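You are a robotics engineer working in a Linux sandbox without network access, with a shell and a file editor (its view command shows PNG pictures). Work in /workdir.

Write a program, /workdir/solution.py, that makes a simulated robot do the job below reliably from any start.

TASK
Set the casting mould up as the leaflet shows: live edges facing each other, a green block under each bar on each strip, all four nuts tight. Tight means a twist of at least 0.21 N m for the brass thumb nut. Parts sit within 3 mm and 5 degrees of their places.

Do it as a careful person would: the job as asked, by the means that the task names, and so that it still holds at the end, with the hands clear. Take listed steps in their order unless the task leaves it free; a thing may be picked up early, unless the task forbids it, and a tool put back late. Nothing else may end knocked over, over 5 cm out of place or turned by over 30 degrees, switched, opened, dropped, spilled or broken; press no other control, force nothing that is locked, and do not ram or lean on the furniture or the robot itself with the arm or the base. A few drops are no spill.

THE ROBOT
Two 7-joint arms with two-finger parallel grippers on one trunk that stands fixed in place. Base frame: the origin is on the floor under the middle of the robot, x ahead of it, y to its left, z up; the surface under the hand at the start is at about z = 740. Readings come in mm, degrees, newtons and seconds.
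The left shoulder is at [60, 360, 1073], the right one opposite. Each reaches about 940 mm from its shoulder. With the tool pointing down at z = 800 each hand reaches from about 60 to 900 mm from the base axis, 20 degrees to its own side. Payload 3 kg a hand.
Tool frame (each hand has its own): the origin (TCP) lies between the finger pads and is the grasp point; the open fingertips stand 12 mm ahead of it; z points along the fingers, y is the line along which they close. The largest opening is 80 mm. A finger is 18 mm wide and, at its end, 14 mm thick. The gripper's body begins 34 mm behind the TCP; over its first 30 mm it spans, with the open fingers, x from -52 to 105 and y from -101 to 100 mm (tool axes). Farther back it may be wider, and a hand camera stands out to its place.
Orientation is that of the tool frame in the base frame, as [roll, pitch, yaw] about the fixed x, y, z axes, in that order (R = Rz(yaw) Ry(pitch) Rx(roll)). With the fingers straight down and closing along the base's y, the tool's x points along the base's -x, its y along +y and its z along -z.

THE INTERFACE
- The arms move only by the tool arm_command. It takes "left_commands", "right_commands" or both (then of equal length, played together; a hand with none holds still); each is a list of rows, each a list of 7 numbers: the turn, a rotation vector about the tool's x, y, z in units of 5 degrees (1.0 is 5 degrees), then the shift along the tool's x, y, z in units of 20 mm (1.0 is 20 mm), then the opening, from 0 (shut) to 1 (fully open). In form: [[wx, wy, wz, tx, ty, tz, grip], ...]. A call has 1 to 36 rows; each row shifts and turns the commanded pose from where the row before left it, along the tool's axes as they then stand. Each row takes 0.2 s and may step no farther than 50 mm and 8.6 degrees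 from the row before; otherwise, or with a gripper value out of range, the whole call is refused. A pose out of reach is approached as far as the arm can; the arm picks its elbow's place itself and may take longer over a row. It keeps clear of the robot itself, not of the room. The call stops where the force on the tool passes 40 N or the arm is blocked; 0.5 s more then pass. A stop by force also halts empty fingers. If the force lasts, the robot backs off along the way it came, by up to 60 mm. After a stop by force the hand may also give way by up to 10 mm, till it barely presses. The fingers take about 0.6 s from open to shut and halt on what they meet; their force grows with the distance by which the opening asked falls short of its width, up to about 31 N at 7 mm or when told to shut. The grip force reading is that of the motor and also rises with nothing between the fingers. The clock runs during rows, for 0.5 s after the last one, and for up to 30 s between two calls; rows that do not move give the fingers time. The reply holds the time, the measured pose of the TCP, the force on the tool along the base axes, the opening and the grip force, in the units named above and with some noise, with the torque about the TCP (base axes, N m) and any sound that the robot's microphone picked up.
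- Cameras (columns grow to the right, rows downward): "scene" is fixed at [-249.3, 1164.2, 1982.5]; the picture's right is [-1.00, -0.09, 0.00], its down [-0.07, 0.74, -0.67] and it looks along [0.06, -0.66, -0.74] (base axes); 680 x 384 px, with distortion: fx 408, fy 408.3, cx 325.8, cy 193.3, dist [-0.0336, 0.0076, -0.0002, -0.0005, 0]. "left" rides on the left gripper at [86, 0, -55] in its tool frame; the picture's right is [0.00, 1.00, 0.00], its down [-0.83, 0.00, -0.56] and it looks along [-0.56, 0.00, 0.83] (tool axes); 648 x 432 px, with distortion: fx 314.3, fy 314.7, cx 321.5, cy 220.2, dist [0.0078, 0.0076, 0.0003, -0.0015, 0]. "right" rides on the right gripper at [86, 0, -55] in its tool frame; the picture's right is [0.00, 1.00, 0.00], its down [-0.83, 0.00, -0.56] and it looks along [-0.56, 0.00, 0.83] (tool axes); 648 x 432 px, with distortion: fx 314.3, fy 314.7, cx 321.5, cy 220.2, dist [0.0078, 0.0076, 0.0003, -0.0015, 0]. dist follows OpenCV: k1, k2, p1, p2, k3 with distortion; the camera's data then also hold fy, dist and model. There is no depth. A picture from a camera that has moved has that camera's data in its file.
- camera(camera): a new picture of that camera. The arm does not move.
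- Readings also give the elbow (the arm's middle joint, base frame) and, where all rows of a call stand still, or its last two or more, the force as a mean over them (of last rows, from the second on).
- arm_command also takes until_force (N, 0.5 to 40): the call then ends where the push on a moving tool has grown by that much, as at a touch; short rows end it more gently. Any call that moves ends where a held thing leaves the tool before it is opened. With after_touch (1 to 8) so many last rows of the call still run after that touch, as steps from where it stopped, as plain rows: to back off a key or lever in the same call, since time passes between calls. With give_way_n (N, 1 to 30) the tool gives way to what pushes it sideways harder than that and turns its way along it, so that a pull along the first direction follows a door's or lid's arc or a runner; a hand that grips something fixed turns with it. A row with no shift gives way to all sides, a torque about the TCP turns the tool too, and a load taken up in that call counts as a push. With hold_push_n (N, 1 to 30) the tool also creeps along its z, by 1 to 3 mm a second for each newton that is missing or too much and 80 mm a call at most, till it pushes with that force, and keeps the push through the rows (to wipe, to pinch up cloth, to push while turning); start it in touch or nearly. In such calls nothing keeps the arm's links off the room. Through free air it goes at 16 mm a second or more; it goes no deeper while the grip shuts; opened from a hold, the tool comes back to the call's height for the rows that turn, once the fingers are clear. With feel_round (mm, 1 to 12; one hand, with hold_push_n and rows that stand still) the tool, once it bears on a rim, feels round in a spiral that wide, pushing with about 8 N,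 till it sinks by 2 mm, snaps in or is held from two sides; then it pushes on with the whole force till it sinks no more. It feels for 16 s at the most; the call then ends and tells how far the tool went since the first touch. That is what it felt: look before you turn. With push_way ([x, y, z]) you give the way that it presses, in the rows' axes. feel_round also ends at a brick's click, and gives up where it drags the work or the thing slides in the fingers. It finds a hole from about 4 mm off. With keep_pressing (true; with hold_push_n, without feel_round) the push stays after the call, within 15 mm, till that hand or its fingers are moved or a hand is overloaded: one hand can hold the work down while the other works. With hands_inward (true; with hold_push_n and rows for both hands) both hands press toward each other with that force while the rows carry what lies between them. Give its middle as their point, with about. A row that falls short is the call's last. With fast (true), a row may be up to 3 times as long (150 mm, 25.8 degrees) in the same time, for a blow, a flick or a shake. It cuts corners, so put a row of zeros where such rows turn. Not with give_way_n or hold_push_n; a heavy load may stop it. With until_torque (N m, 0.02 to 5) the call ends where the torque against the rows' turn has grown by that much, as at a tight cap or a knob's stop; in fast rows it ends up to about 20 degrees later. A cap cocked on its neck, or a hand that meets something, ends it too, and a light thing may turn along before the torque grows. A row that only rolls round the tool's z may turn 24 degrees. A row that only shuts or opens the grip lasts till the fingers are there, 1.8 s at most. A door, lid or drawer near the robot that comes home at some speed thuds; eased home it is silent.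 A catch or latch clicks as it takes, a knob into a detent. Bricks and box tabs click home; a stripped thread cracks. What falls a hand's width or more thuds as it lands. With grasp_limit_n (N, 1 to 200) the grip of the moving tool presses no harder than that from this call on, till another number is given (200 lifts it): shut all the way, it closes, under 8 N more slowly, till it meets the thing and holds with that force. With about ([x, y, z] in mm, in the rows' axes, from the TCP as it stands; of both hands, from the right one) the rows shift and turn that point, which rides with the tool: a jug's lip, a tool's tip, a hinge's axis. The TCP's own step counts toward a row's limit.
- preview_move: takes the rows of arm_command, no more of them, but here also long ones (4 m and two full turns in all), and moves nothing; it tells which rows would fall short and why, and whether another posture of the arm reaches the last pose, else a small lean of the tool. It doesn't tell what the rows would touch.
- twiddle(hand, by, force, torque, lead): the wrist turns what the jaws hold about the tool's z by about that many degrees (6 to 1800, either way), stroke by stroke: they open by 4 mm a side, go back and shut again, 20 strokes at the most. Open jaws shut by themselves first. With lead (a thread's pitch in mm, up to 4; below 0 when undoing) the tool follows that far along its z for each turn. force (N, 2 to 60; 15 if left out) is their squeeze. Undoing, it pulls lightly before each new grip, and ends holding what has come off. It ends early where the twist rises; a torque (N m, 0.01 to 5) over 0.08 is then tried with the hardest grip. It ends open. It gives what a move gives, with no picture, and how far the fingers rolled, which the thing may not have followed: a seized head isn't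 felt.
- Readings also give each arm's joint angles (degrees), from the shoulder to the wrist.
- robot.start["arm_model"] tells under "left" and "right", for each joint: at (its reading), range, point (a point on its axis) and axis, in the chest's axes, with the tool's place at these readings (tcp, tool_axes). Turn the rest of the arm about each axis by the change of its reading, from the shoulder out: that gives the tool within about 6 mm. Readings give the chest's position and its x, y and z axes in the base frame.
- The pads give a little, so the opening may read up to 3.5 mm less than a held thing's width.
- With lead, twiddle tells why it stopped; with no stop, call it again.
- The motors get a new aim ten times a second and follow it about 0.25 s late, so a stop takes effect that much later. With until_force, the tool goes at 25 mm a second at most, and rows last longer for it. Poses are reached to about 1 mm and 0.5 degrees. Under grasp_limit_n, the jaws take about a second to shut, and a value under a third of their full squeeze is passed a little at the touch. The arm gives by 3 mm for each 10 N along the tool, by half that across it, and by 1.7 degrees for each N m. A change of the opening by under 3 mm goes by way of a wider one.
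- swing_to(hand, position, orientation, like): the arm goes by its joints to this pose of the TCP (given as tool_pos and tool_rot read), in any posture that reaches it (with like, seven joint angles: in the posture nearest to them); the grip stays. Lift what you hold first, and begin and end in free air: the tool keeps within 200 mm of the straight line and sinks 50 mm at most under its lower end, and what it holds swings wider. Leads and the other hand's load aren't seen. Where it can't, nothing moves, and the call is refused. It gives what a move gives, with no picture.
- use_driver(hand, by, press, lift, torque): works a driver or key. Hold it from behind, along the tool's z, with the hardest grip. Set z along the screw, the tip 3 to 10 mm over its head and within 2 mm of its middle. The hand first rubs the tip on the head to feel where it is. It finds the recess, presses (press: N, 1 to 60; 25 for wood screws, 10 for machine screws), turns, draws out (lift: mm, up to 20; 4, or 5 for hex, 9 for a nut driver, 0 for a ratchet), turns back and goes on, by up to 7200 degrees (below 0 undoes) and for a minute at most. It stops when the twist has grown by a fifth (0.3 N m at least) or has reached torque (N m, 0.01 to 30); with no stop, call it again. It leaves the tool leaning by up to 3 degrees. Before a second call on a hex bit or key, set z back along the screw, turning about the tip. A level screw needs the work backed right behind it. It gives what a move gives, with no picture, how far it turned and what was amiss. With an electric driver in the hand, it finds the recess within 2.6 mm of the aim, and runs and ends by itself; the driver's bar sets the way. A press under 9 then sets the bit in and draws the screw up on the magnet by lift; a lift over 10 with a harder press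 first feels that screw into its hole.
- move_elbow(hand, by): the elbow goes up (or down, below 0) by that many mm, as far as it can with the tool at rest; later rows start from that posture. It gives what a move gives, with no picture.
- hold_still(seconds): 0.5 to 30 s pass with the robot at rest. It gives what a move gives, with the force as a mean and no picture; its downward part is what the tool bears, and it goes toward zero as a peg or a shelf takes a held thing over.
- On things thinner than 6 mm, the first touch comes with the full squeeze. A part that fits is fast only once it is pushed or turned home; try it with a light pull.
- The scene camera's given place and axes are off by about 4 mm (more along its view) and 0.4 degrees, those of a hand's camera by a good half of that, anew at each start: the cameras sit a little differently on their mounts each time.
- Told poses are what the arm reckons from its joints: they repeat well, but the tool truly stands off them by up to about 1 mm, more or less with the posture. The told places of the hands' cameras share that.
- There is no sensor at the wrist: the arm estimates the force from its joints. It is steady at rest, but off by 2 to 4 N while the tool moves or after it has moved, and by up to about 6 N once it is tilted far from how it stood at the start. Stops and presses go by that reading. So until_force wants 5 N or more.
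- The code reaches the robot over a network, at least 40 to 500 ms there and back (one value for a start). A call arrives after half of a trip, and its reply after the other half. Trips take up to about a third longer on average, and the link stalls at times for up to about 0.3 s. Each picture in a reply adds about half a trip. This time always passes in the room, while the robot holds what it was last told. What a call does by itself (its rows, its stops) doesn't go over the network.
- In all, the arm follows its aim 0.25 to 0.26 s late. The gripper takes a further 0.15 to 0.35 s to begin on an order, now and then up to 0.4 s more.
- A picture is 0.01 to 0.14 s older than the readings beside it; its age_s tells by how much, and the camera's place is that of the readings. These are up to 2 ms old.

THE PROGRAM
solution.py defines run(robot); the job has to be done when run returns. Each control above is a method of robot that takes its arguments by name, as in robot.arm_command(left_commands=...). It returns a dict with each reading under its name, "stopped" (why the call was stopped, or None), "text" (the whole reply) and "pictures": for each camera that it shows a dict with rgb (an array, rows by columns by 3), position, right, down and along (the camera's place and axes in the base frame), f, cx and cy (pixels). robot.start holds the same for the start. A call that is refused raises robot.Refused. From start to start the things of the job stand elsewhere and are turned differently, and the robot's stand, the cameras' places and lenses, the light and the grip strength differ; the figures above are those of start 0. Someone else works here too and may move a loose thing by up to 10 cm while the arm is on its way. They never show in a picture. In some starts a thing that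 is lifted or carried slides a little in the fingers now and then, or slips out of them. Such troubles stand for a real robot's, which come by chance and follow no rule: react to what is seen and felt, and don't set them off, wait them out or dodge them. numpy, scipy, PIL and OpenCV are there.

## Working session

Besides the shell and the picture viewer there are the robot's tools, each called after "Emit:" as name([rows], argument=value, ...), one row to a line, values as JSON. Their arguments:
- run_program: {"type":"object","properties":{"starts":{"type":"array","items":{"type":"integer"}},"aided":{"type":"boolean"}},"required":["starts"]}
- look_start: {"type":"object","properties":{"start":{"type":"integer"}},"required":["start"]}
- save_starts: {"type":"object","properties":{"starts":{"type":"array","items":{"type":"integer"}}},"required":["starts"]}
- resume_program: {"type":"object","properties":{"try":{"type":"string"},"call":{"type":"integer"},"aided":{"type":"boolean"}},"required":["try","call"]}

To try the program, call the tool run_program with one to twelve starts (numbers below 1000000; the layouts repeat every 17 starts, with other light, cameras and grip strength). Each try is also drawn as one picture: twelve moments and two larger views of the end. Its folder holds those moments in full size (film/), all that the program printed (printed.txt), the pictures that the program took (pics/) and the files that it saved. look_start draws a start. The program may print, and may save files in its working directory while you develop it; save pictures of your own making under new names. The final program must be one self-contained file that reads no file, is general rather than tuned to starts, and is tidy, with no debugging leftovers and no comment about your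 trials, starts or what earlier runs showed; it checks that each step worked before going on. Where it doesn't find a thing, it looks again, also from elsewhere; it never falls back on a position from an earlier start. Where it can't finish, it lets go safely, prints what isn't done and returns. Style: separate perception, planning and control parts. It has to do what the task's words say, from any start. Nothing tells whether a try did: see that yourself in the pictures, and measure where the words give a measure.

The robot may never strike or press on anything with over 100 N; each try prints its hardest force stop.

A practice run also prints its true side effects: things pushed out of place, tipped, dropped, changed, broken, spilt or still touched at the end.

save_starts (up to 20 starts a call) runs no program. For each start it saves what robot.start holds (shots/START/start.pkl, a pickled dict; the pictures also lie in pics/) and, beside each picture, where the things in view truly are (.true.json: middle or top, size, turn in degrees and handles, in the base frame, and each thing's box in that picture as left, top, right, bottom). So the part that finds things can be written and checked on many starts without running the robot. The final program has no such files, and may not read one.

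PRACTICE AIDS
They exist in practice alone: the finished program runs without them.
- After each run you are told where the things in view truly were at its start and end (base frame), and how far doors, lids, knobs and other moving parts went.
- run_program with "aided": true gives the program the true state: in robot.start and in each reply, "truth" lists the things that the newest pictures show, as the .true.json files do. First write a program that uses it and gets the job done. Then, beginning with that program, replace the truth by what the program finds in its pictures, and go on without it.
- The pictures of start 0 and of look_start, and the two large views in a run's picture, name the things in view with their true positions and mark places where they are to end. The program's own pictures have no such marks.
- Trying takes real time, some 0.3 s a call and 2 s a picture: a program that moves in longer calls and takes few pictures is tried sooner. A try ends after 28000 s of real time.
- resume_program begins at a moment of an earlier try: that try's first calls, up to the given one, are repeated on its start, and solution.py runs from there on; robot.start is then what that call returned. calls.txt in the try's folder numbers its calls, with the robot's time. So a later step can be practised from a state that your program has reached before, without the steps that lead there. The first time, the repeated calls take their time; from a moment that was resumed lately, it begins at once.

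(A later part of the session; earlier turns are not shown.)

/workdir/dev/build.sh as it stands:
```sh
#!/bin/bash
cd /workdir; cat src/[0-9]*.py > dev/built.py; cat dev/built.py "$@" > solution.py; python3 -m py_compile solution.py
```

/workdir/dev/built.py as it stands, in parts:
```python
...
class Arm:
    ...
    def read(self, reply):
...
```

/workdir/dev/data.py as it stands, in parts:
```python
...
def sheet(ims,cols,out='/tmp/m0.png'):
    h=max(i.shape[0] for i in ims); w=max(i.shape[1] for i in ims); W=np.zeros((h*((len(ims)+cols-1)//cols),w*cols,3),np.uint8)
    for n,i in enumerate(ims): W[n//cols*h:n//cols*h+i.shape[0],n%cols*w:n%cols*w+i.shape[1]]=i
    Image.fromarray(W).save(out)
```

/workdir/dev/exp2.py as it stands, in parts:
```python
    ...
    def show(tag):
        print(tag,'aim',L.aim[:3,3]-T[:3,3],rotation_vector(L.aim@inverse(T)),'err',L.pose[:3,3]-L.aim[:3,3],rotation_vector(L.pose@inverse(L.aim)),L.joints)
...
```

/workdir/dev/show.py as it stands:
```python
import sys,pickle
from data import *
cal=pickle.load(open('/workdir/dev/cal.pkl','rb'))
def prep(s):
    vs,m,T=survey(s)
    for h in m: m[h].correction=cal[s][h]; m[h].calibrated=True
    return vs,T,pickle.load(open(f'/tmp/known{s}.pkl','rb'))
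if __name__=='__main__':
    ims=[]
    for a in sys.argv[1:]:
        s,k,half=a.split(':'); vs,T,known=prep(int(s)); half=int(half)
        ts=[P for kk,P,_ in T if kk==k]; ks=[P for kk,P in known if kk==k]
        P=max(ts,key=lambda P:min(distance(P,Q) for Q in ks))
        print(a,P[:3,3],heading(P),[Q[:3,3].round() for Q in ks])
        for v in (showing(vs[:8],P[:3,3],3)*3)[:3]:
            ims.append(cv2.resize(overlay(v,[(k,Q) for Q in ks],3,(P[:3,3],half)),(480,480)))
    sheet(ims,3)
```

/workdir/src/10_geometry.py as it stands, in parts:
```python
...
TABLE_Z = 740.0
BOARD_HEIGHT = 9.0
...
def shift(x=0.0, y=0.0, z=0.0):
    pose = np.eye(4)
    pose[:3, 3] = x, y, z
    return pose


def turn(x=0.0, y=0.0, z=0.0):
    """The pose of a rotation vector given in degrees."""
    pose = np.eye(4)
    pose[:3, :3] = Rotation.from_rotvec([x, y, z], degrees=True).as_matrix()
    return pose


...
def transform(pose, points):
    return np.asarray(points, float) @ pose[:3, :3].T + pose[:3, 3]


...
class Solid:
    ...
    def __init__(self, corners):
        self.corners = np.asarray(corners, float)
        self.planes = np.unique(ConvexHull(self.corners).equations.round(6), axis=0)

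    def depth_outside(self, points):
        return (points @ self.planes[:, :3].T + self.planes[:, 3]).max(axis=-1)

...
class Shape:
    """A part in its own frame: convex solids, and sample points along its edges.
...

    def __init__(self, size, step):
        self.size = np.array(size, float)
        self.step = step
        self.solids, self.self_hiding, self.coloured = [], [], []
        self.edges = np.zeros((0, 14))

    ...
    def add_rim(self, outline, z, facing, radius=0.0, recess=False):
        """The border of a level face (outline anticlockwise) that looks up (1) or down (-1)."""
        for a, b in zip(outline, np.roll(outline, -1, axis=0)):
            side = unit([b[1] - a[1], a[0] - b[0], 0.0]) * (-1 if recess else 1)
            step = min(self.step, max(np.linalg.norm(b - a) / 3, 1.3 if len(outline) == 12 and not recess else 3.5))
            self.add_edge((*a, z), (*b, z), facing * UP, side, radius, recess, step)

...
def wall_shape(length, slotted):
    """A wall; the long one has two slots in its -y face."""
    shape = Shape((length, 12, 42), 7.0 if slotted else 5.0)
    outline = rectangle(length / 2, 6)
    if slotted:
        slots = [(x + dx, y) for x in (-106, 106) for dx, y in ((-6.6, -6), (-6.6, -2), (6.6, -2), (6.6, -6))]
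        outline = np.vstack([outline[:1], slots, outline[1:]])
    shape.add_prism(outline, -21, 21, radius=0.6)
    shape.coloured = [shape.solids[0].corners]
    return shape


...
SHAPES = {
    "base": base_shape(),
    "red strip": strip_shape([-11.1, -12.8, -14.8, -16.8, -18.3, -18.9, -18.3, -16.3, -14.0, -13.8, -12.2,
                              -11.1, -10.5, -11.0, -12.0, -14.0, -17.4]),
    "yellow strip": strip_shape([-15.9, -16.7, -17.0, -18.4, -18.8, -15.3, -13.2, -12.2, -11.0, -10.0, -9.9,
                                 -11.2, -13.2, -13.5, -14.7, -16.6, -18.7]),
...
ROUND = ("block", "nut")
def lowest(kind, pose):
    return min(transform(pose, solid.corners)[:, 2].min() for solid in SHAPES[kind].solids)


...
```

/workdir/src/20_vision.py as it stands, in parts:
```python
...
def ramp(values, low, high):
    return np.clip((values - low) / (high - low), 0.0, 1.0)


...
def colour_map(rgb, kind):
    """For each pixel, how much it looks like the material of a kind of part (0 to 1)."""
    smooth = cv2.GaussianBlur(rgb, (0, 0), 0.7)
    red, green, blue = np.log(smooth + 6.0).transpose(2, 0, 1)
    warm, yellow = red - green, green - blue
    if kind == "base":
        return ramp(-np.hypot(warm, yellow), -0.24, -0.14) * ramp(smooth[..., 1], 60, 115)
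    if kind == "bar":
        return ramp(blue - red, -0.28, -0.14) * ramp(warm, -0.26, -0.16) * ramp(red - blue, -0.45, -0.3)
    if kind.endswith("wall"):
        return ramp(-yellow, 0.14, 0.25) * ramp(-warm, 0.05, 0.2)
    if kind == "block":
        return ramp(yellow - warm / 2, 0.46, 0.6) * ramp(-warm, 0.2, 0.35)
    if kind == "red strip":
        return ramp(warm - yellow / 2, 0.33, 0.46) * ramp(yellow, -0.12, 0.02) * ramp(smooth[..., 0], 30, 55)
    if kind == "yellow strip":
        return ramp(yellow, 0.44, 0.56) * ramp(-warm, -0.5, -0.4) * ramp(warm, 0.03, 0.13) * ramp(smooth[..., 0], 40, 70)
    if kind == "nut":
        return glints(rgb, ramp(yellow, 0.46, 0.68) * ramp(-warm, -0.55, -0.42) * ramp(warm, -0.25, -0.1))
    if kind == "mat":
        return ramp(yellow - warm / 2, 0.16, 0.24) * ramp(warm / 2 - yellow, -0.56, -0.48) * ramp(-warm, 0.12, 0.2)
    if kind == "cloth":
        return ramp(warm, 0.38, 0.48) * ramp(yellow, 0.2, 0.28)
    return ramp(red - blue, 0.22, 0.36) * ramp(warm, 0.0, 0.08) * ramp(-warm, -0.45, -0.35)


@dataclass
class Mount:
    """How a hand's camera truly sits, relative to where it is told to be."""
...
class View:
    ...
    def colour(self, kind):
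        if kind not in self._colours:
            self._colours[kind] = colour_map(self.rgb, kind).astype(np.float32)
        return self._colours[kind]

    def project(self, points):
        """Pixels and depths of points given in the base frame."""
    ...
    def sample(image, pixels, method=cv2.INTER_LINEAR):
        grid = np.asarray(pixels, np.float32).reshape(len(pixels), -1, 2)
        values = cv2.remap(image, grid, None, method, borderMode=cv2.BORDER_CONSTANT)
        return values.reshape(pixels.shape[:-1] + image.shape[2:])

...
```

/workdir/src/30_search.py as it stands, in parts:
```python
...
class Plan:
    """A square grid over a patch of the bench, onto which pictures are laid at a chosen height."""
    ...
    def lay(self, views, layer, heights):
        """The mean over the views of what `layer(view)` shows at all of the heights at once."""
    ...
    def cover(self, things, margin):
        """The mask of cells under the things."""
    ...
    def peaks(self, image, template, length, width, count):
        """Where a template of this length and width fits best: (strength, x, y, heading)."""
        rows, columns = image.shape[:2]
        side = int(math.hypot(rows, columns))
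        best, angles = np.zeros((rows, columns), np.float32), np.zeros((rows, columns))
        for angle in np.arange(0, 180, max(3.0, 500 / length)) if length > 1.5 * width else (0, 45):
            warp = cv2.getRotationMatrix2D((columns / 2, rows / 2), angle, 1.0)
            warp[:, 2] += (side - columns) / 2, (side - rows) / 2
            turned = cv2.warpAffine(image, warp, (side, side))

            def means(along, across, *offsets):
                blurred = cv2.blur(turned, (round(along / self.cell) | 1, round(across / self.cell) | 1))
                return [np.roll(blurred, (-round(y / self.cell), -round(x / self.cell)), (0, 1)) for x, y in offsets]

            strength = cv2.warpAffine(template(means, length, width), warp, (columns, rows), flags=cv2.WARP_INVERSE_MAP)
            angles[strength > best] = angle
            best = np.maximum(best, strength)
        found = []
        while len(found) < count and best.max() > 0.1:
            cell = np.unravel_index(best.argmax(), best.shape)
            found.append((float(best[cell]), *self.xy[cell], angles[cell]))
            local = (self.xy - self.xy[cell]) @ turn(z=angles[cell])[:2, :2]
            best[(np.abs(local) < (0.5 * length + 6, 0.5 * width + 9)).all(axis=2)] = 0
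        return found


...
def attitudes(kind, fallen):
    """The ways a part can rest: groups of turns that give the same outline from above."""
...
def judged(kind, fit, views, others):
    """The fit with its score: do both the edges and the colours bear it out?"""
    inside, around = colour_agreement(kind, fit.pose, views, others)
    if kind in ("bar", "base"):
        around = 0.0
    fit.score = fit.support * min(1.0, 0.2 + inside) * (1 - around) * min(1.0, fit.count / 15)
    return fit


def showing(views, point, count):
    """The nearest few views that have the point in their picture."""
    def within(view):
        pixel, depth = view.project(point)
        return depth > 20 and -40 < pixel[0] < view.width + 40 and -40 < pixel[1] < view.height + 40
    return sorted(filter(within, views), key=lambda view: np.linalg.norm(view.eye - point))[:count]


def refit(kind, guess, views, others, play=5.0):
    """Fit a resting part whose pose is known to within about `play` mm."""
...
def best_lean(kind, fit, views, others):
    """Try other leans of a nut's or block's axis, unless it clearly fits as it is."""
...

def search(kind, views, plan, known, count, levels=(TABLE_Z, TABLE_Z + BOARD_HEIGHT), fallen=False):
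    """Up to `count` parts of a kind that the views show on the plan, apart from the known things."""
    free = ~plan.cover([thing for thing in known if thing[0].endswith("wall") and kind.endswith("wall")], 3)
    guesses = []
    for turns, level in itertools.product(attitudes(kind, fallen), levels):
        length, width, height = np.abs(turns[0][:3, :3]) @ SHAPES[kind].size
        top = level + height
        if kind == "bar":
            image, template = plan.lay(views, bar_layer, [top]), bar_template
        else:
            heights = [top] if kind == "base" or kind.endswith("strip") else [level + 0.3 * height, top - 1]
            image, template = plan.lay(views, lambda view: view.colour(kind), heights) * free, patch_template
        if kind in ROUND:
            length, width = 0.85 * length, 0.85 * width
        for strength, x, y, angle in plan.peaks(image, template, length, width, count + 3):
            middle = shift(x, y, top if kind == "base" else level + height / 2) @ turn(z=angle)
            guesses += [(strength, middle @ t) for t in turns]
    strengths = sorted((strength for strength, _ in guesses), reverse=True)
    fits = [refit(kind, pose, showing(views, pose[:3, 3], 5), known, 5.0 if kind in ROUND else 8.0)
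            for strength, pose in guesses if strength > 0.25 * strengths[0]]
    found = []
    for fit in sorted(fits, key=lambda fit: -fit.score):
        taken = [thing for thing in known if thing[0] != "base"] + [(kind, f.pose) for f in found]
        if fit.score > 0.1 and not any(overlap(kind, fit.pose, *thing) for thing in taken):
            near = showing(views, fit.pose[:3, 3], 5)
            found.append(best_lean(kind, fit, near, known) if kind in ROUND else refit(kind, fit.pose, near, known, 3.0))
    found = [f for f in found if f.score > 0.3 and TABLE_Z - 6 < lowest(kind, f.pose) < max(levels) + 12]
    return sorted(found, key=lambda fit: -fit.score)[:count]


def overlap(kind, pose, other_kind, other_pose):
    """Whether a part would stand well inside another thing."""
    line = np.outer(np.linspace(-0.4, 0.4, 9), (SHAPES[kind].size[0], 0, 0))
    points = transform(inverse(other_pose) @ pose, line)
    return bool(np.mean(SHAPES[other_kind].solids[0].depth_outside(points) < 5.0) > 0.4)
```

```bash
cd /workdir; python3 - <<'EOF'
p='src/10_geometry.py'; s=open(p).read()
s=s.replace("step = min(self.step, max(np.linalg.norm(b - a) / 3, 1.3 if len(outline) == 12 and not recess else 3.5))","step = min(self.step, max(np.linalg.norm(b - a) / 3, self.finest))")
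s=s.replace('''    def __init__(self, size, step):
        self.size = np.array(size, float)
        self.step = step
''','''    def __init__(self, size, step, finest=3.5):
        self.size = np.array(size, float)
        self.step, self.finest = step, finest
''')
s=s.replace("shape = Shape((length, 12, 42), 7.0 if slotted else 5.0)","shape = Shape((length, 12, 42), 7.0 if slotted else 5.0, finest=1.4)")
open(p,'w').write(s)
p='src/30_search.py'; s=open(p).read()
a=s.index('def search(kind'); b=s.index('def overlap(')
s=s[:a]+'''def search(kind, views, plan, known, count, levels=(TABLE_Z, TABLE_Z + BOARD_HEIGHT), fallen=False):
    """Up to `count` parts of a kind that the views show on the plan, apart from the known things."""
    solid = [thing for thing in known if thing[0] != "base"]
    guesses = []
    for turns, level in itertools.product(attitudes(kind, fallen), levels):
        length, width, height = np.abs(turns[0][:3, :3]) @ SHAPES[kind].size
        top = level + height
        if kind == "bar":
            image, template = plan.lay(views, bar_layer, [top]), bar_template
        else:
            heights = [top] if kind == "base" or kind.endswith("strip") else [level + 0.3 * height, top - 1]
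            free = ~plan.cover([(k, pose) for k, pose in solid if level + 3 < pose[2, 3] < top + 12], 3)
            image, template = plan.lay(views, lambda view: view.colour(kind), heights) * free, patch_template
        if kind in ROUND:
            length, width = 0.85 * length, 0.85 * width
        for strength, x, y, angle in plan.peaks(image, template, length, width, count + 3):
            middle = shift(x, y, top if kind == "base" else level + height / 2) @ turn(z=angle)
            guesses += [(strength, middle @ t) for t in turns]
    strongest = max((strength for strength, _ in guesses), default=0.0)
    fits = [refit(kind, pose, showing(views, pose[:3, 3], 5), known, 5.0 if kind in ROUND else 8.0)
            for strength, pose in guesses if strength > 0.25 * strongest]

    def taken(fit):
        return any(overlap(kind, fit.pose, *thing) for thing in solid + [(kind, f.pose) for f in found])

    found = []
    for fit in sorted(fits, key=lambda fit: -fit.score):
        if fit.score > 0.1 and not taken(fit):
            near = showing(views, fit.pose[:3, 3], 5)
            fit = best_lean(kind, fit, near, known) if kind in ROUND else refit(kind, fit.pose, near, known, 3.0)
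            if fit.score > 0.3 and TABLE_Z - 6 < lowest(kind, fit.pose) < max(levels) + 12 and not taken(fit):
                found.append(fit)
    return sorted(found, key=lambda fit: -fit.score)[:count]


'''+s[b:]
s=s.replace('''    fit.score = fit.support * min(1.0, 0.2 + inside) * (1 - around) * min(1.0, fit.count / 15)
''','''    fit.score = fit.support * min(1.0, 0.2 + inside) * (1 - around) * min(1.0, fit.count / 15)
    if kind not in ROUND:
        rolled = math.degrees(math.asin(np.abs(fit.pose[2, 1:3]).min()))
        fit.score *= 1 - 0.3 * ramp(rolled, 3.0, 8.0)
''')
open(p,'w').write(s)
EOF
dev/build.sh; cd dev; python3 tdet.py > /tmp/tdet.txt; grep -E "MISSING|==|nut|wall" /tmp/tdet.txt | cut -c1-170
```

```text
== 1 base 3.8/0.83 t=0.5
  long wall    t=1.9 | 0.80 d1.0 a0 | 0.62 d0.9 a0 
  short wall   t=1.0 | 0.88 d2.1 a0 | 0.82 d1.6 a0 
  nut          t=0.8 | 0.96 d1.8 | 0.95 @[442. 371. 756.] | 0.91 d1.8 | 0.88 d1.5 
== 2 base 2.4/0.75 566.4/0.32 t=0.6
  long wall    t=2.1 | 0.72 d1.1 a0 | 0.64 d1.0 a-0 
  short wall   t=1.1 | 0.88 d0.8 a-0 t7/8 | 0.57 d1.2 a-0 
  nut          t=0.7 | 0.97 d2.0 | 0.96 d1.2 | 0.93 d1.4 | 0.93 d1.2 
== 3 base 1.7/0.78 603.5/0.49 t=0.5
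  long wall    t=2.0 | 0.58 d3.5 a-0 | 0.50 d3.8 a-0 
  short wall   t=1.1 | 0.84 d4.8 a-0 | 0.78 d3.7 a-0 
  nut          t=1.3 | 0.92 @[502. 493. 746.] | 0.92 d2.2 | 0.92 d2.5 t54/54 | 0.90 d2.7 
== 4 base 2.9/0.65 826.4/0.55 t=0.5
  long wall    t=2.4 | 0.57 d1.1 a-0 | 0.55 d1.2 a-0 
  short wall   t=1.2 | 0.95 d1.3 a0 | 0.58 d0.5 a0 
  nut          t=0.8 | 0.93 d1.2 | 0.92 d2.1 | 0.92 d1.8 | 0.89 d1.3 
== 5 base 4.6/0.66 554.3/0.44 t=0.5
  long wall    t=2.2 | 0.67 d0.7 a0 | 0.55 d0.7 a-0 
  short wall   t=1.2 | 0.87 d2.0 a-0 | 0.79 d0.5 a-0 t6/6 
  nut          t=0.7 | 0.96 d1.2 t5/0 | 0.94 d1.1 t4/0 | 0.93 d1.2 | 0.90 d0.9 t13/13 
== 6 base 0.5/0.88 t=0.4
  long wall    t=2.0 | 0.56 d1.4 a0 | 0.55 d1.2 a0 || 0.30 @[294. 643. 760.] 
  short wall   t=1.0 | 0.81 d1.0 a-0 t7/7 | 0.78 d1.5 a0 
  nut          t=1.6 | 0.93 @[274. 438. 747.] | 0.89 d1.3 t4/0 | 0.87 d1.2 | 0.76 d1.5 t33/40 
== 7 base 3.6/0.85 682.8/0.43 t=0.5
  long wall    t=2.5 | 0.79 d1.3 a-0 | 0.70 d1.4 a0 
  short wall   t=1.1 | 0.91 d0.9 a0 | 0.64 d2.9 a0 
  nut          t=1.2 | 0.96 d4.7 t12/0 | 0.93 d1.1 | 0.89 d1.4 | 0.89 d2.7 
== 8 base 1.0/0.70 726.3/0.33 t=0.6
  long wall    t=2.0 | 0.66 d1.1 a0 | 0.58 d1.1 a0 
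  short wall   t=1.1 | 0.77 d1.1 a-1 | 0.56 d1.6 a0 
  nut          t=0.7 | 0.96 d0.8 | 0.93 d1.5 | 0.91 d1.2 | 0.87 d0.7 
== 9 base 2.9/0.51 749.7/0.37 t=0.5
  long wall    t=2.2 | 0.69 d0.4 a0 | 0.53 d0.5 a0 
  short wall   t=1.2 | 0.89 d1.2 a0 | 0.76 d1.1 a0 
  nut          t=0.7 | 0.95 @[728. 538. 748.] t4/0 | 0.93 d7.7 | 0.89 d1.5 | 0.89 d1.7 t13/14 
== 10 base 2.0/0.93 726.7/0.34 t=0.4
  long wall    t=2.0 | 0.76 d1.9 a0 | 0.65 d1.4 a-0 || 0.33 @[536. 630. 770.] 
  short wall   t=1.3 | 0.95 d2.5 a0 | 0.94 d1.8 a0 
  nut          t=1.8 | 0.95 d1.6 | 0.93 d6.9 t5/0 | 0.93 d1.2 | 0.91 d3.5 || 0.87 d2.2 t5/0 
== 11 base 1.1/0.98 t=0.4
  long wall    t=2.1 | 0.76 d0.4 a-0 | 0.71 d1.2 a-0 t5/0 
  short wall   t=1.2 | 0.81 d0.8 a0 | 0.75 d0.6 a-0 
  nut          t=0.7 | 0.95 d1.1 | 0.93 d1.0 t5/0 | 0.93 d1.0 | 0.91 @[458. 303. 757.] 
== 12 base 4.3/0.56 608.4/0.32 t=0.5
  long wall    t=2.2 | 0.66 d0.7 a0 | 0.54 d0.8 a-0 
  short wall   t=1.1 | 0.83 d1.3 a-0 t6/6 | 0.75 d2.1 a-0 
  nut          t=2.4 | 0.92 @[386. 500. 748.] | 0.92 d1.0 | 0.85 d0.8 t7/0 | 0.80 d1.6 t9/7 
== 13 base 6.0/0.76 t=0.5
  long wall    t=2.3 | 0.75 d1.7 a-1 | 0.71 d1.5 a0 || 0.36 @[819. 484. 761.] 
  short wall   t=1.2 | 0.95 d1.0 a1 | 0.82 d0.7 a-0 t6/7 
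  nut          t=1.7 | 0.96 d0.7 t4/7 | 0.91 d0.8 | 0.91 d0.8 t37/40 | 0.90 d1.3 
== 14 base 3.6/0.76 744.3/0.36 t=0.6
  long wall    t=2.3 | 0.65 d1.3 a0 | 0.56 d1.2 a0 
  short wall   t=1.1 | 0.72 d1.1 a0 | 0.58 d1.4 a-0 
  nut          t=0.8 | 0.93 d1.4 t4/0 | 0.92 d1.9 | 0.92 d1.3 | 0.90 d1.1 t16/15 
== 15 base 4.0/0.87 839.2/0.45 t=0.5
  long wall    t=2.4 | 0.82 d1.0 a-0 | 0.80 d0.9 a-0 
  short wall   t=1.1 | 0.88 d1.1 a0 | 0.88 d1.0 a-1 
  nut          t=2.7 | 0.95 d1.5 t8/6 | 0.94 @[382. 251. 748.] | 0.93 d0.9 t40/39 | 0.83 d1.5 t86/90 
== 16 base 7.1/0.79 t=0.5
  long wall    t=2.1 | 0.53 d0.8 a-0 | 0.52 d1.0 a-0 
  short wall   t=1.0 | 0.62 d0.7 a-0 | 0.49 d0.4 a-0 
  nut          t=1.7 | 0.93 d1.4 | 0.88 d1.6 | 0.86 d2.7 | 0.85 d2.7 
```

```bash
cd /workdir/dev; cat > t3.py <<'EOF'
from show import *
ims=[]
for s in (1,3,8,12,14,5):
    vs,T,known=prep(s)
    v=vs[7]; sm=cv2.GaussianBlur(v.rgb,(0,0),1.5); r,g,b=np.log(sm+6).transpose(2,0,1)
    ims+=[v.pixels,cv2.applyColorMap((np.clip((b-r)/0.6+.3,0,1)*255).astype(np.uint8),cv2.COLORMAP_TURBO)[...,::-1]]
sheet([cv2.resize(i,None,fx=.6,fy=.6) for i in ims],4)
EOF
python3 t3.py
```

```text
(no output)
```

View /tmp/m0.png

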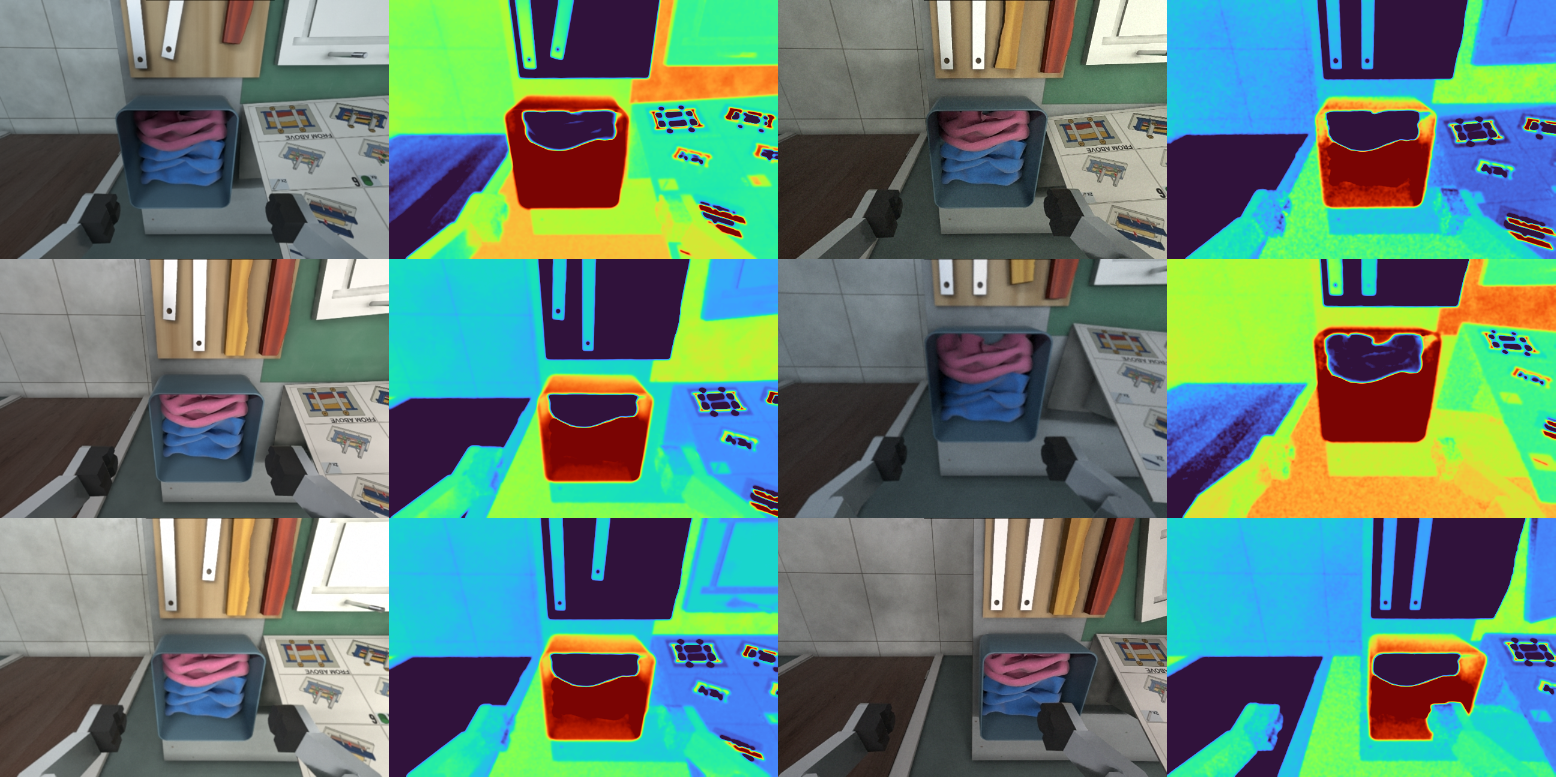

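```bash
cd /workdir; python3 - <<'EOF'
p='src/30_search.py'; s=open(p).read()
s=s.replace("depth_outside(points) < 5.0) > 0.4)","depth_outside(points) < (10.0 if kind == other_kind else 5.0)) > 0.4)")
open(p,'w').write(s)
p='src/20_vision.py'; s=open(p).read()
s=s.replace('''    return ramp(red - blue, 0.22, 0.36)''','''    if kind == "basket":
        grey = np.hypot(warm, yellow) < 0.2
        warm, yellow = (c - (np.median(c[grey]) if grey.any() else 0.0) for c in (warm, yellow))
        return np.maximum(ramp(-warm - yellow, 0.12, 0.2) * ramp(-yellow, 0.0, 0.05),
                          ramp(warm, 0.2, 0.3) * ramp(-yellow, 0.0, 0.1))
    return ramp(red - blue, 0.22, 0.36)''')
open(p,'w').write(s)
EOF
cat > src/35_bench.py <<'EOF'

# ======================================================================================
# Perception, 3: what else is on the bench
# ======================================================================================

LEAFLET_WIDTH, LEAFLET_LENGTH, LEAFLET_LEAN = 420.0, 300.0, 60.0
BASKET_HEIGHT, CLOTH_HEIGHT, RIB_HEIGHT = 102.0, 70.0, 7.5


def leaflet_points(foot, across, up):
    """A grid of points on the face of the leaflet, whose lower edge runs along the foot's y."""
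    rise, side = np.meshgrid(up, across, indexing="ij")
    return transform(foot @ turn(y=-LEAFLET_LEAN), np.dstack([rise, side, 0 * rise]))


def find_leaflet(views, base):
    """The foot of the leaning plane behind the base on which all views show the same drawing."""
    views = showing(views, base[:3, 3] + (250, 0, 60), 5)
    greys = [np.log(view.rgb[..., 1] + 20.0) for view in views]

    def laid(foot, across, up):
        for view, grey in zip(views, greys):
            pixels = view.project(leaflet_points(foot, across, up))[0]
            yield view.sample(grey, pixels), (view.sample(view.clear, pixels) > 0.99).astype(np.float32)

    def agreement(foot):
        details = [(grey - cv2.blur(grey * seen, (9, 9)) / (cv2.blur(seen, (9, 9)) + 1e-6)) * seen
                   for grey, seen in laid(foot, np.arange(-170, 171, 4.0), np.arange(10, 200, 4.0))]
        own = sum(np.sum(detail ** 2) for detail in details)
        return (np.sum(sum(details) ** 2) - own) / (own + 1e-6)

    middle = shift(*base[:2, 3], TABLE_Z)
    foot = max((middle @ shift(x) @ turn(z=angle) for x in range(110, 300, 5) for angle in range(-15, 16, 3)),
               key=agreement)
    if agreement(foot) < 0.15:
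        return None
    across = np.arange(-340, 341, 4.0)
    pictures = list(laid(foot, across, np.arange(10, 160, 4.0)))
    steps = sum(((grey[:, 3:] - grey[:, :-3]) * seen[:, 3:] * seen[:, :-3]).clip(-0.3, 0.3).sum(axis=0)
                for grey, seen in pictures)
    span = round(LEAFLET_WIDTH / 4)
    return foot @ shift(y=across[(steps[:-span] - steps[span:]).argmax()] + 6 + LEAFLET_WIDTH / 2)


def patches(mask, plan, least):
    """The mask without what is narrower than `least` mm."""
    size = round(least / plan.cell) | 1
    closed = cv2.morphologyEx(mask.astype(np.uint8), cv2.MORPH_CLOSE, np.ones((3, 3), np.uint8))
    return cv2.morphologyEx(closed, cv2.MORPH_OPEN, cv2.getStructuringElement(cv2.MORPH_ELLIPSE, (size, size)))


def filled(mask):
    """The mask with each of its patches grown to its convex hull."""
    result = np.zeros_like(mask)
    for outline in cv2.findContours(mask, cv2.RETR_EXTERNAL, cv2.CHAIN_APPROX_SIMPLE)[0]:
        cv2.fillConvexPoly(result, cv2.convexHull(outline), 1)
    return result


class Bench:
    """The bench apart from the parts: how high it is, and where there is room to put a thing down."""

    def __init__(self, views, plan, things):
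        def seen(kind, *heights):
            return plan.lay(views, lambda view: view.colour(kind), [TABLE_Z + height for height in heights])

        self.plan = plan
        parts = plan.cover([thing for thing in things if thing[0] != "base"], 4)
        cloth = patches(seen("cloth", 10, 25) > 0.5, plan, 55)
        basket = filled(patches(seen("basket", 20, 100) > 0.5, plan, 75))
        wood = seen("wood", BOARD_HEIGHT) > 0.5
        self.boards = filled(patches((wood | parts) & (cloth == 0), plan, 75)) > 0
        mat = patches(seen("mat", 0) > 0.5, plan, 30)
        inward = cv2.distanceTransform(cloth, cv2.DIST_L2, 3) * plan.cell
        self.height = TABLE_Z + np.max([BOARD_HEIGHT * self.boards, cloth * np.minimum(CLOTH_HEIGHT, 20 + 1.3 * inward),
                                        BASKET_HEIGHT * cv2.dilate(basket, np.ones((5, 5), np.uint8))], axis=0)
        self.ribbed = self.ribbed_boards(views, wood & ~plan.cover(things, 20))
        self.room = (filled(mat) > 0) | (self.boards & ~self.ribbed)
        self.leaflet = find_leaflet(views, things[0][1])
        self.points = self.raised_points()

    def ribbed_boards(self, views, bare):
        """The boards on whose bare wood dark lines show."""
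        grey = self.plan.lay(views, lambda view: np.log(view.rgb[..., 1] + 20.0), [TABLE_Z + BOARD_HEIGHT + 3])
        lines = cv2.morphologyEx(grey, cv2.MORPH_BLACKHAT, np.ones((5, 5), np.uint8)) > 0.15
        count, labels = cv2.connectedComponents(self.boards.astype(np.uint8))
        inner = cv2.erode(self.boards.astype(np.uint8), np.ones((9, 9), np.uint8)) > 0
        shares = np.bincount(labels[inner & bare & lines], minlength=count)
        return (shares > 8)[labels] & self.boards

    def raised_points(self):
        """Points on all that stands above the table."""
        raised = self.height > TABLE_Z
        points = [np.c_[self.plan.xy[raised], self.height[raised]]]
        for z in np.arange(TABLE_Z + 15, self.height.max(), 12.0):
            above = (self.height > z).astype(np.uint8)
            rim = above > cv2.erode(above, np.ones((3, 3), np.uint8))
            points.append(np.c_[self.plan.xy[rim], np.full(rim.sum(), z)])
        if self.leaflet is not None:
            half = LEAFLET_WIDTH / 2 + 5
            face = leaflet_points(self.leaflet, np.arange(-half, half + 1, 8.0), np.arange(0, LEAFLET_LENGTH, 8.0))
            points += [face.reshape(-1, 3)]
            points += [edge + self.leaflet[:3, 0] * depth for edge in (face[:, 0], face[:, -1]) for depth in (15, 30, 45, 60)]
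        return np.vstack(points)
EOF
dev/build.sh; cd dev; cat > t4.py <<'EOF'
from show import *
import time
from multiprocessing import Pool
def one(s):
    vs,T,known=prep(s); plan=Plan((180,-660),(1060,860),4.0); t=time.time()
    b=Bench(vs[:8],plan,known); t=time.time()-t
    im=plan.lay(vs[:8],lambda v:v.rgb,[745]).astype(np.uint8).copy(); im=cv2.resize(im,None,fx=2,fy=2)
    for m,c in ((b.boards,(255,255,0)),(b.ribbed,(255,0,0)),(b.height>755,(255,0,255)),(b.room,(0,255,255))):
        cv2.drawContours(im,cv2.findContours(cv2.resize(m.astype(np.uint8),None,fx=2,fy=2,interpolation=0),cv2.RETR_LIST,1)[0],-1,c,1)
    if b.leaflet is not None:
        c=(leaflet_points(b.leaflet,[-210,210],[0,300]).reshape(-1,3)[[0,1,3,2],:2]-plan.low)/2
        cv2.polylines(im,[c.astype(np.int32)],True,(0,0,255),2)
    im=np.ascontiguousarray(im.transpose(1,0,2)[::-1,::-1]); cv2.putText(im,f'{s} {t:.1f}s {len(b.points)}',(10,30),0,1,(255,255,0),2)
    return cv2.resize(im,None,fx=.66,fy=.66,interpolation=cv2.INTER_AREA)
with Pool(2) as p: sheet(p.map(one,range(1,17)),3)
EOF
python3 t4.py
```

```text
(no output)
```

View /tmp/m0.png

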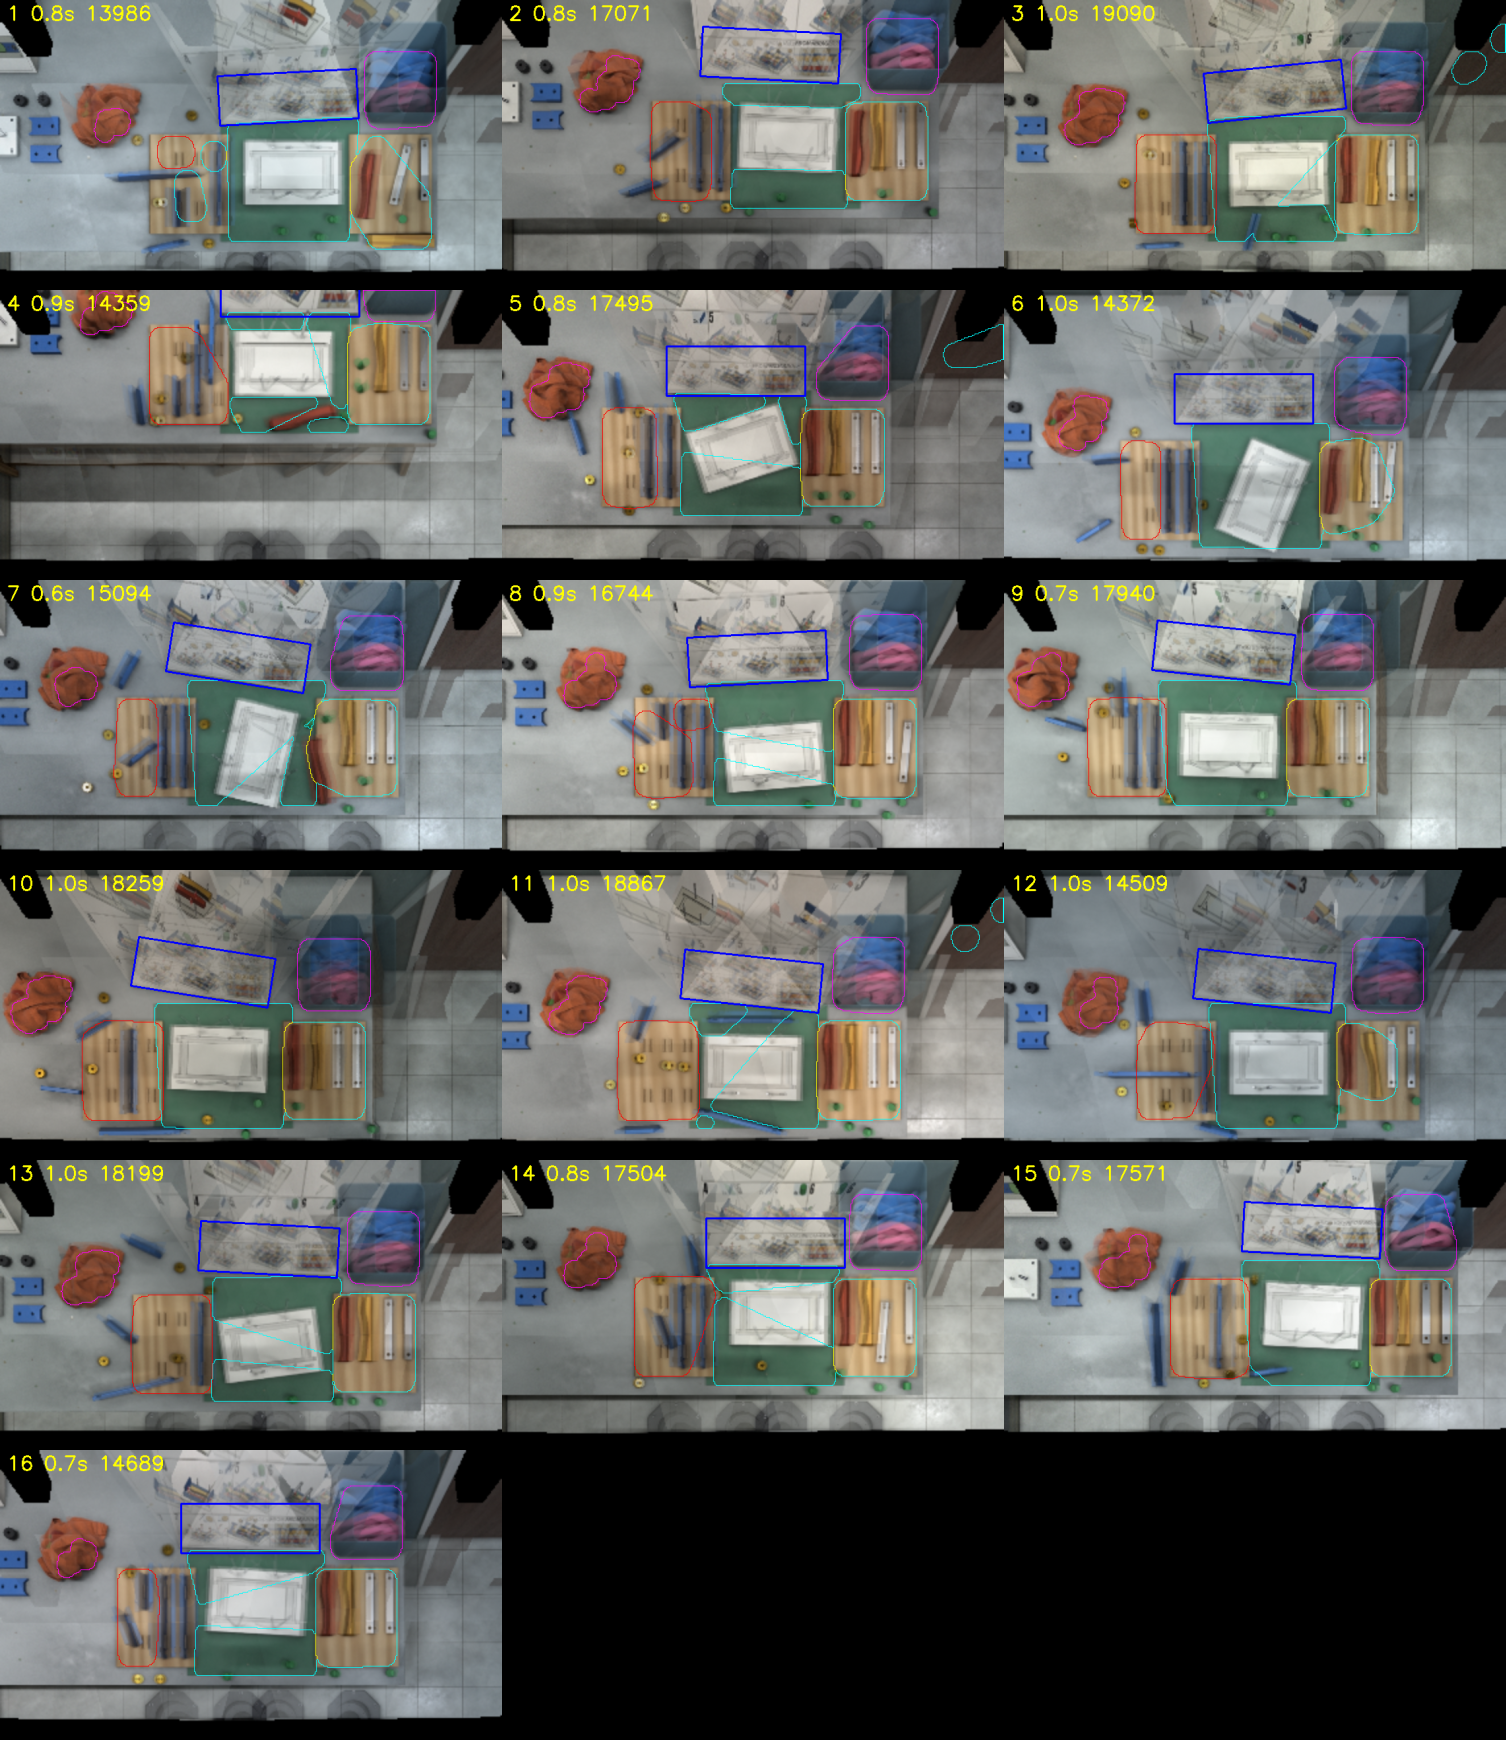

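```bash
cd /workdir; python3 - <<'EOF'
p='src/20_vision.py'; s=open(p).read()
a=s.index('    if kind == "mat":'); b=s.index('@dataclass\nclass Mount')
s=s[:a]+'''    grey = np.hypot(warm, yellow) < 0.2
    warm, yellow = (shade - (np.median(shade[grey]) if grey.any() else 0.0) for shade in (warm, yellow))
    if kind == "mat":
        return ramp(yellow, 0.06, 0.12) * ramp(-warm, 0.12, 0.2)
    if kind == "cloth":
        return ramp(warm, 0.38, 0.46) * ramp(yellow, 0.1, 0.2)
    if kind == "basket":
        return np.maximum(ramp(-warm - yellow, 0.12, 0.2) * ramp(-yellow, 0.0, 0.05),
                          ramp(warm, 0.2, 0.3) * ramp(-yellow, 0.0, 0.1))
    return ramp(yellow, 0.15, 0.25) * ramp(warm, 0.04, 0.12) * ramp(-warm, -0.45, -0.38)


'''+s[b:]
open(p,'w').write(s)
p='src/30_search.py'; s=open(p).read()
s=s.replace("if length > 1.5 * width else (0, 45):","if length > 30 else (0, 45):")
open(p,'w').write(s)
p='src/35_bench.py'; s=open(p).read()
a=s.index('class Bench'); b=s.index('    def raised_points')
s=s[:a]+'''def sheets(image, plan, size, count):
    """The masks of up to `count` rectangles of a known size that stand out in the image."""
    found = plan.peaks(image.astype(np.float32), patch_template, *size, count)
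    return [(np.abs((plan.xy - (x, y)) @ turn(z=angle)[:2, :2]) < np.divide(size, 2)).all(axis=2)
            for strength, x, y, angle in found if strength > 0.35]


class Bench:
    """The bench apart from the parts: how high it is, and where there is room to put a thing down."""

    def __init__(self, views, plan, things):
        def seen(kind, *heights):
            return plan.lay(views, lambda view: view.colour(kind), [TABLE_Z + height for height in heights])

        self.plan = plan
        parts = plan.cover(things[1:], 6)
        cloth = patches((seen("cloth", 12) > 0.35) & ~parts, plan, 50)
        basket = filled(patches(seen("basket", 20, 100) > 0.5, plan, 75))
        inward = cv2.distanceTransform(cloth, cv2.DIST_L2, 3) * plan.cell
        self.height = TABLE_Z + np.maximum(cloth * np.minimum(CLOTH_HEIGHT, 20 + 1.3 * inward),
                                           BASKET_HEIGHT * cv2.dilate(basket, np.ones((5, 5), np.uint8)))
        self.room, self.ribbed = np.zeros_like(parts), np.zeros_like(parts)
        for mat in sheets(np.where(plan.cover(things, 0), 0.7, seen("mat", 0)), plan, MAT_SIZE, 1):
            self.room |= mat
        wood = seen("wood", BOARD_HEIGHT)
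        grey = plan.lay(views, lambda view: np.log(view.rgb[..., 1] + 20.0), [TABLE_Z + BOARD_HEIGHT + 3])
        lines = cv2.morphologyEx(grey, cv2.MORPH_BLACKHAT, np.ones((5, 5), np.uint8)) > 0.15
        for board in sheets(np.where(parts, 0.6, wood), plan, BOARD_SIZE, 2):
            self.height[board] = np.maximum(self.height[board], TABLE_Z + BOARD_HEIGHT)
            inner = cv2.erode(board.astype(np.uint8), np.ones((9, 9), np.uint8)) > 0
            ribbed = (inner & lines & ~plan.cover(things, 20)).sum() > 8
            self.room[board], self.ribbed[inner] = not ribbed, ribbed
        self.leaflet = find_leaflet(views, things[0][1])
        self.points = self.raised_points()

'''+s[b:]
s=s.replace("BASKET_HEIGHT, CLOTH","MAT_SIZE, BOARD_SIZE = (420.0, 372.0), (300.0, 246.0)\nBASKET_HEIGHT, CLOTH")
open(p,'w').write(s)
EOF
dev/build.sh; cd dev; sed -i 's/(b.boards,(255,255,0))/(b.height>745,(255,255,0))/' t4.py; python3 t4.py
```

```text
(no output)
```

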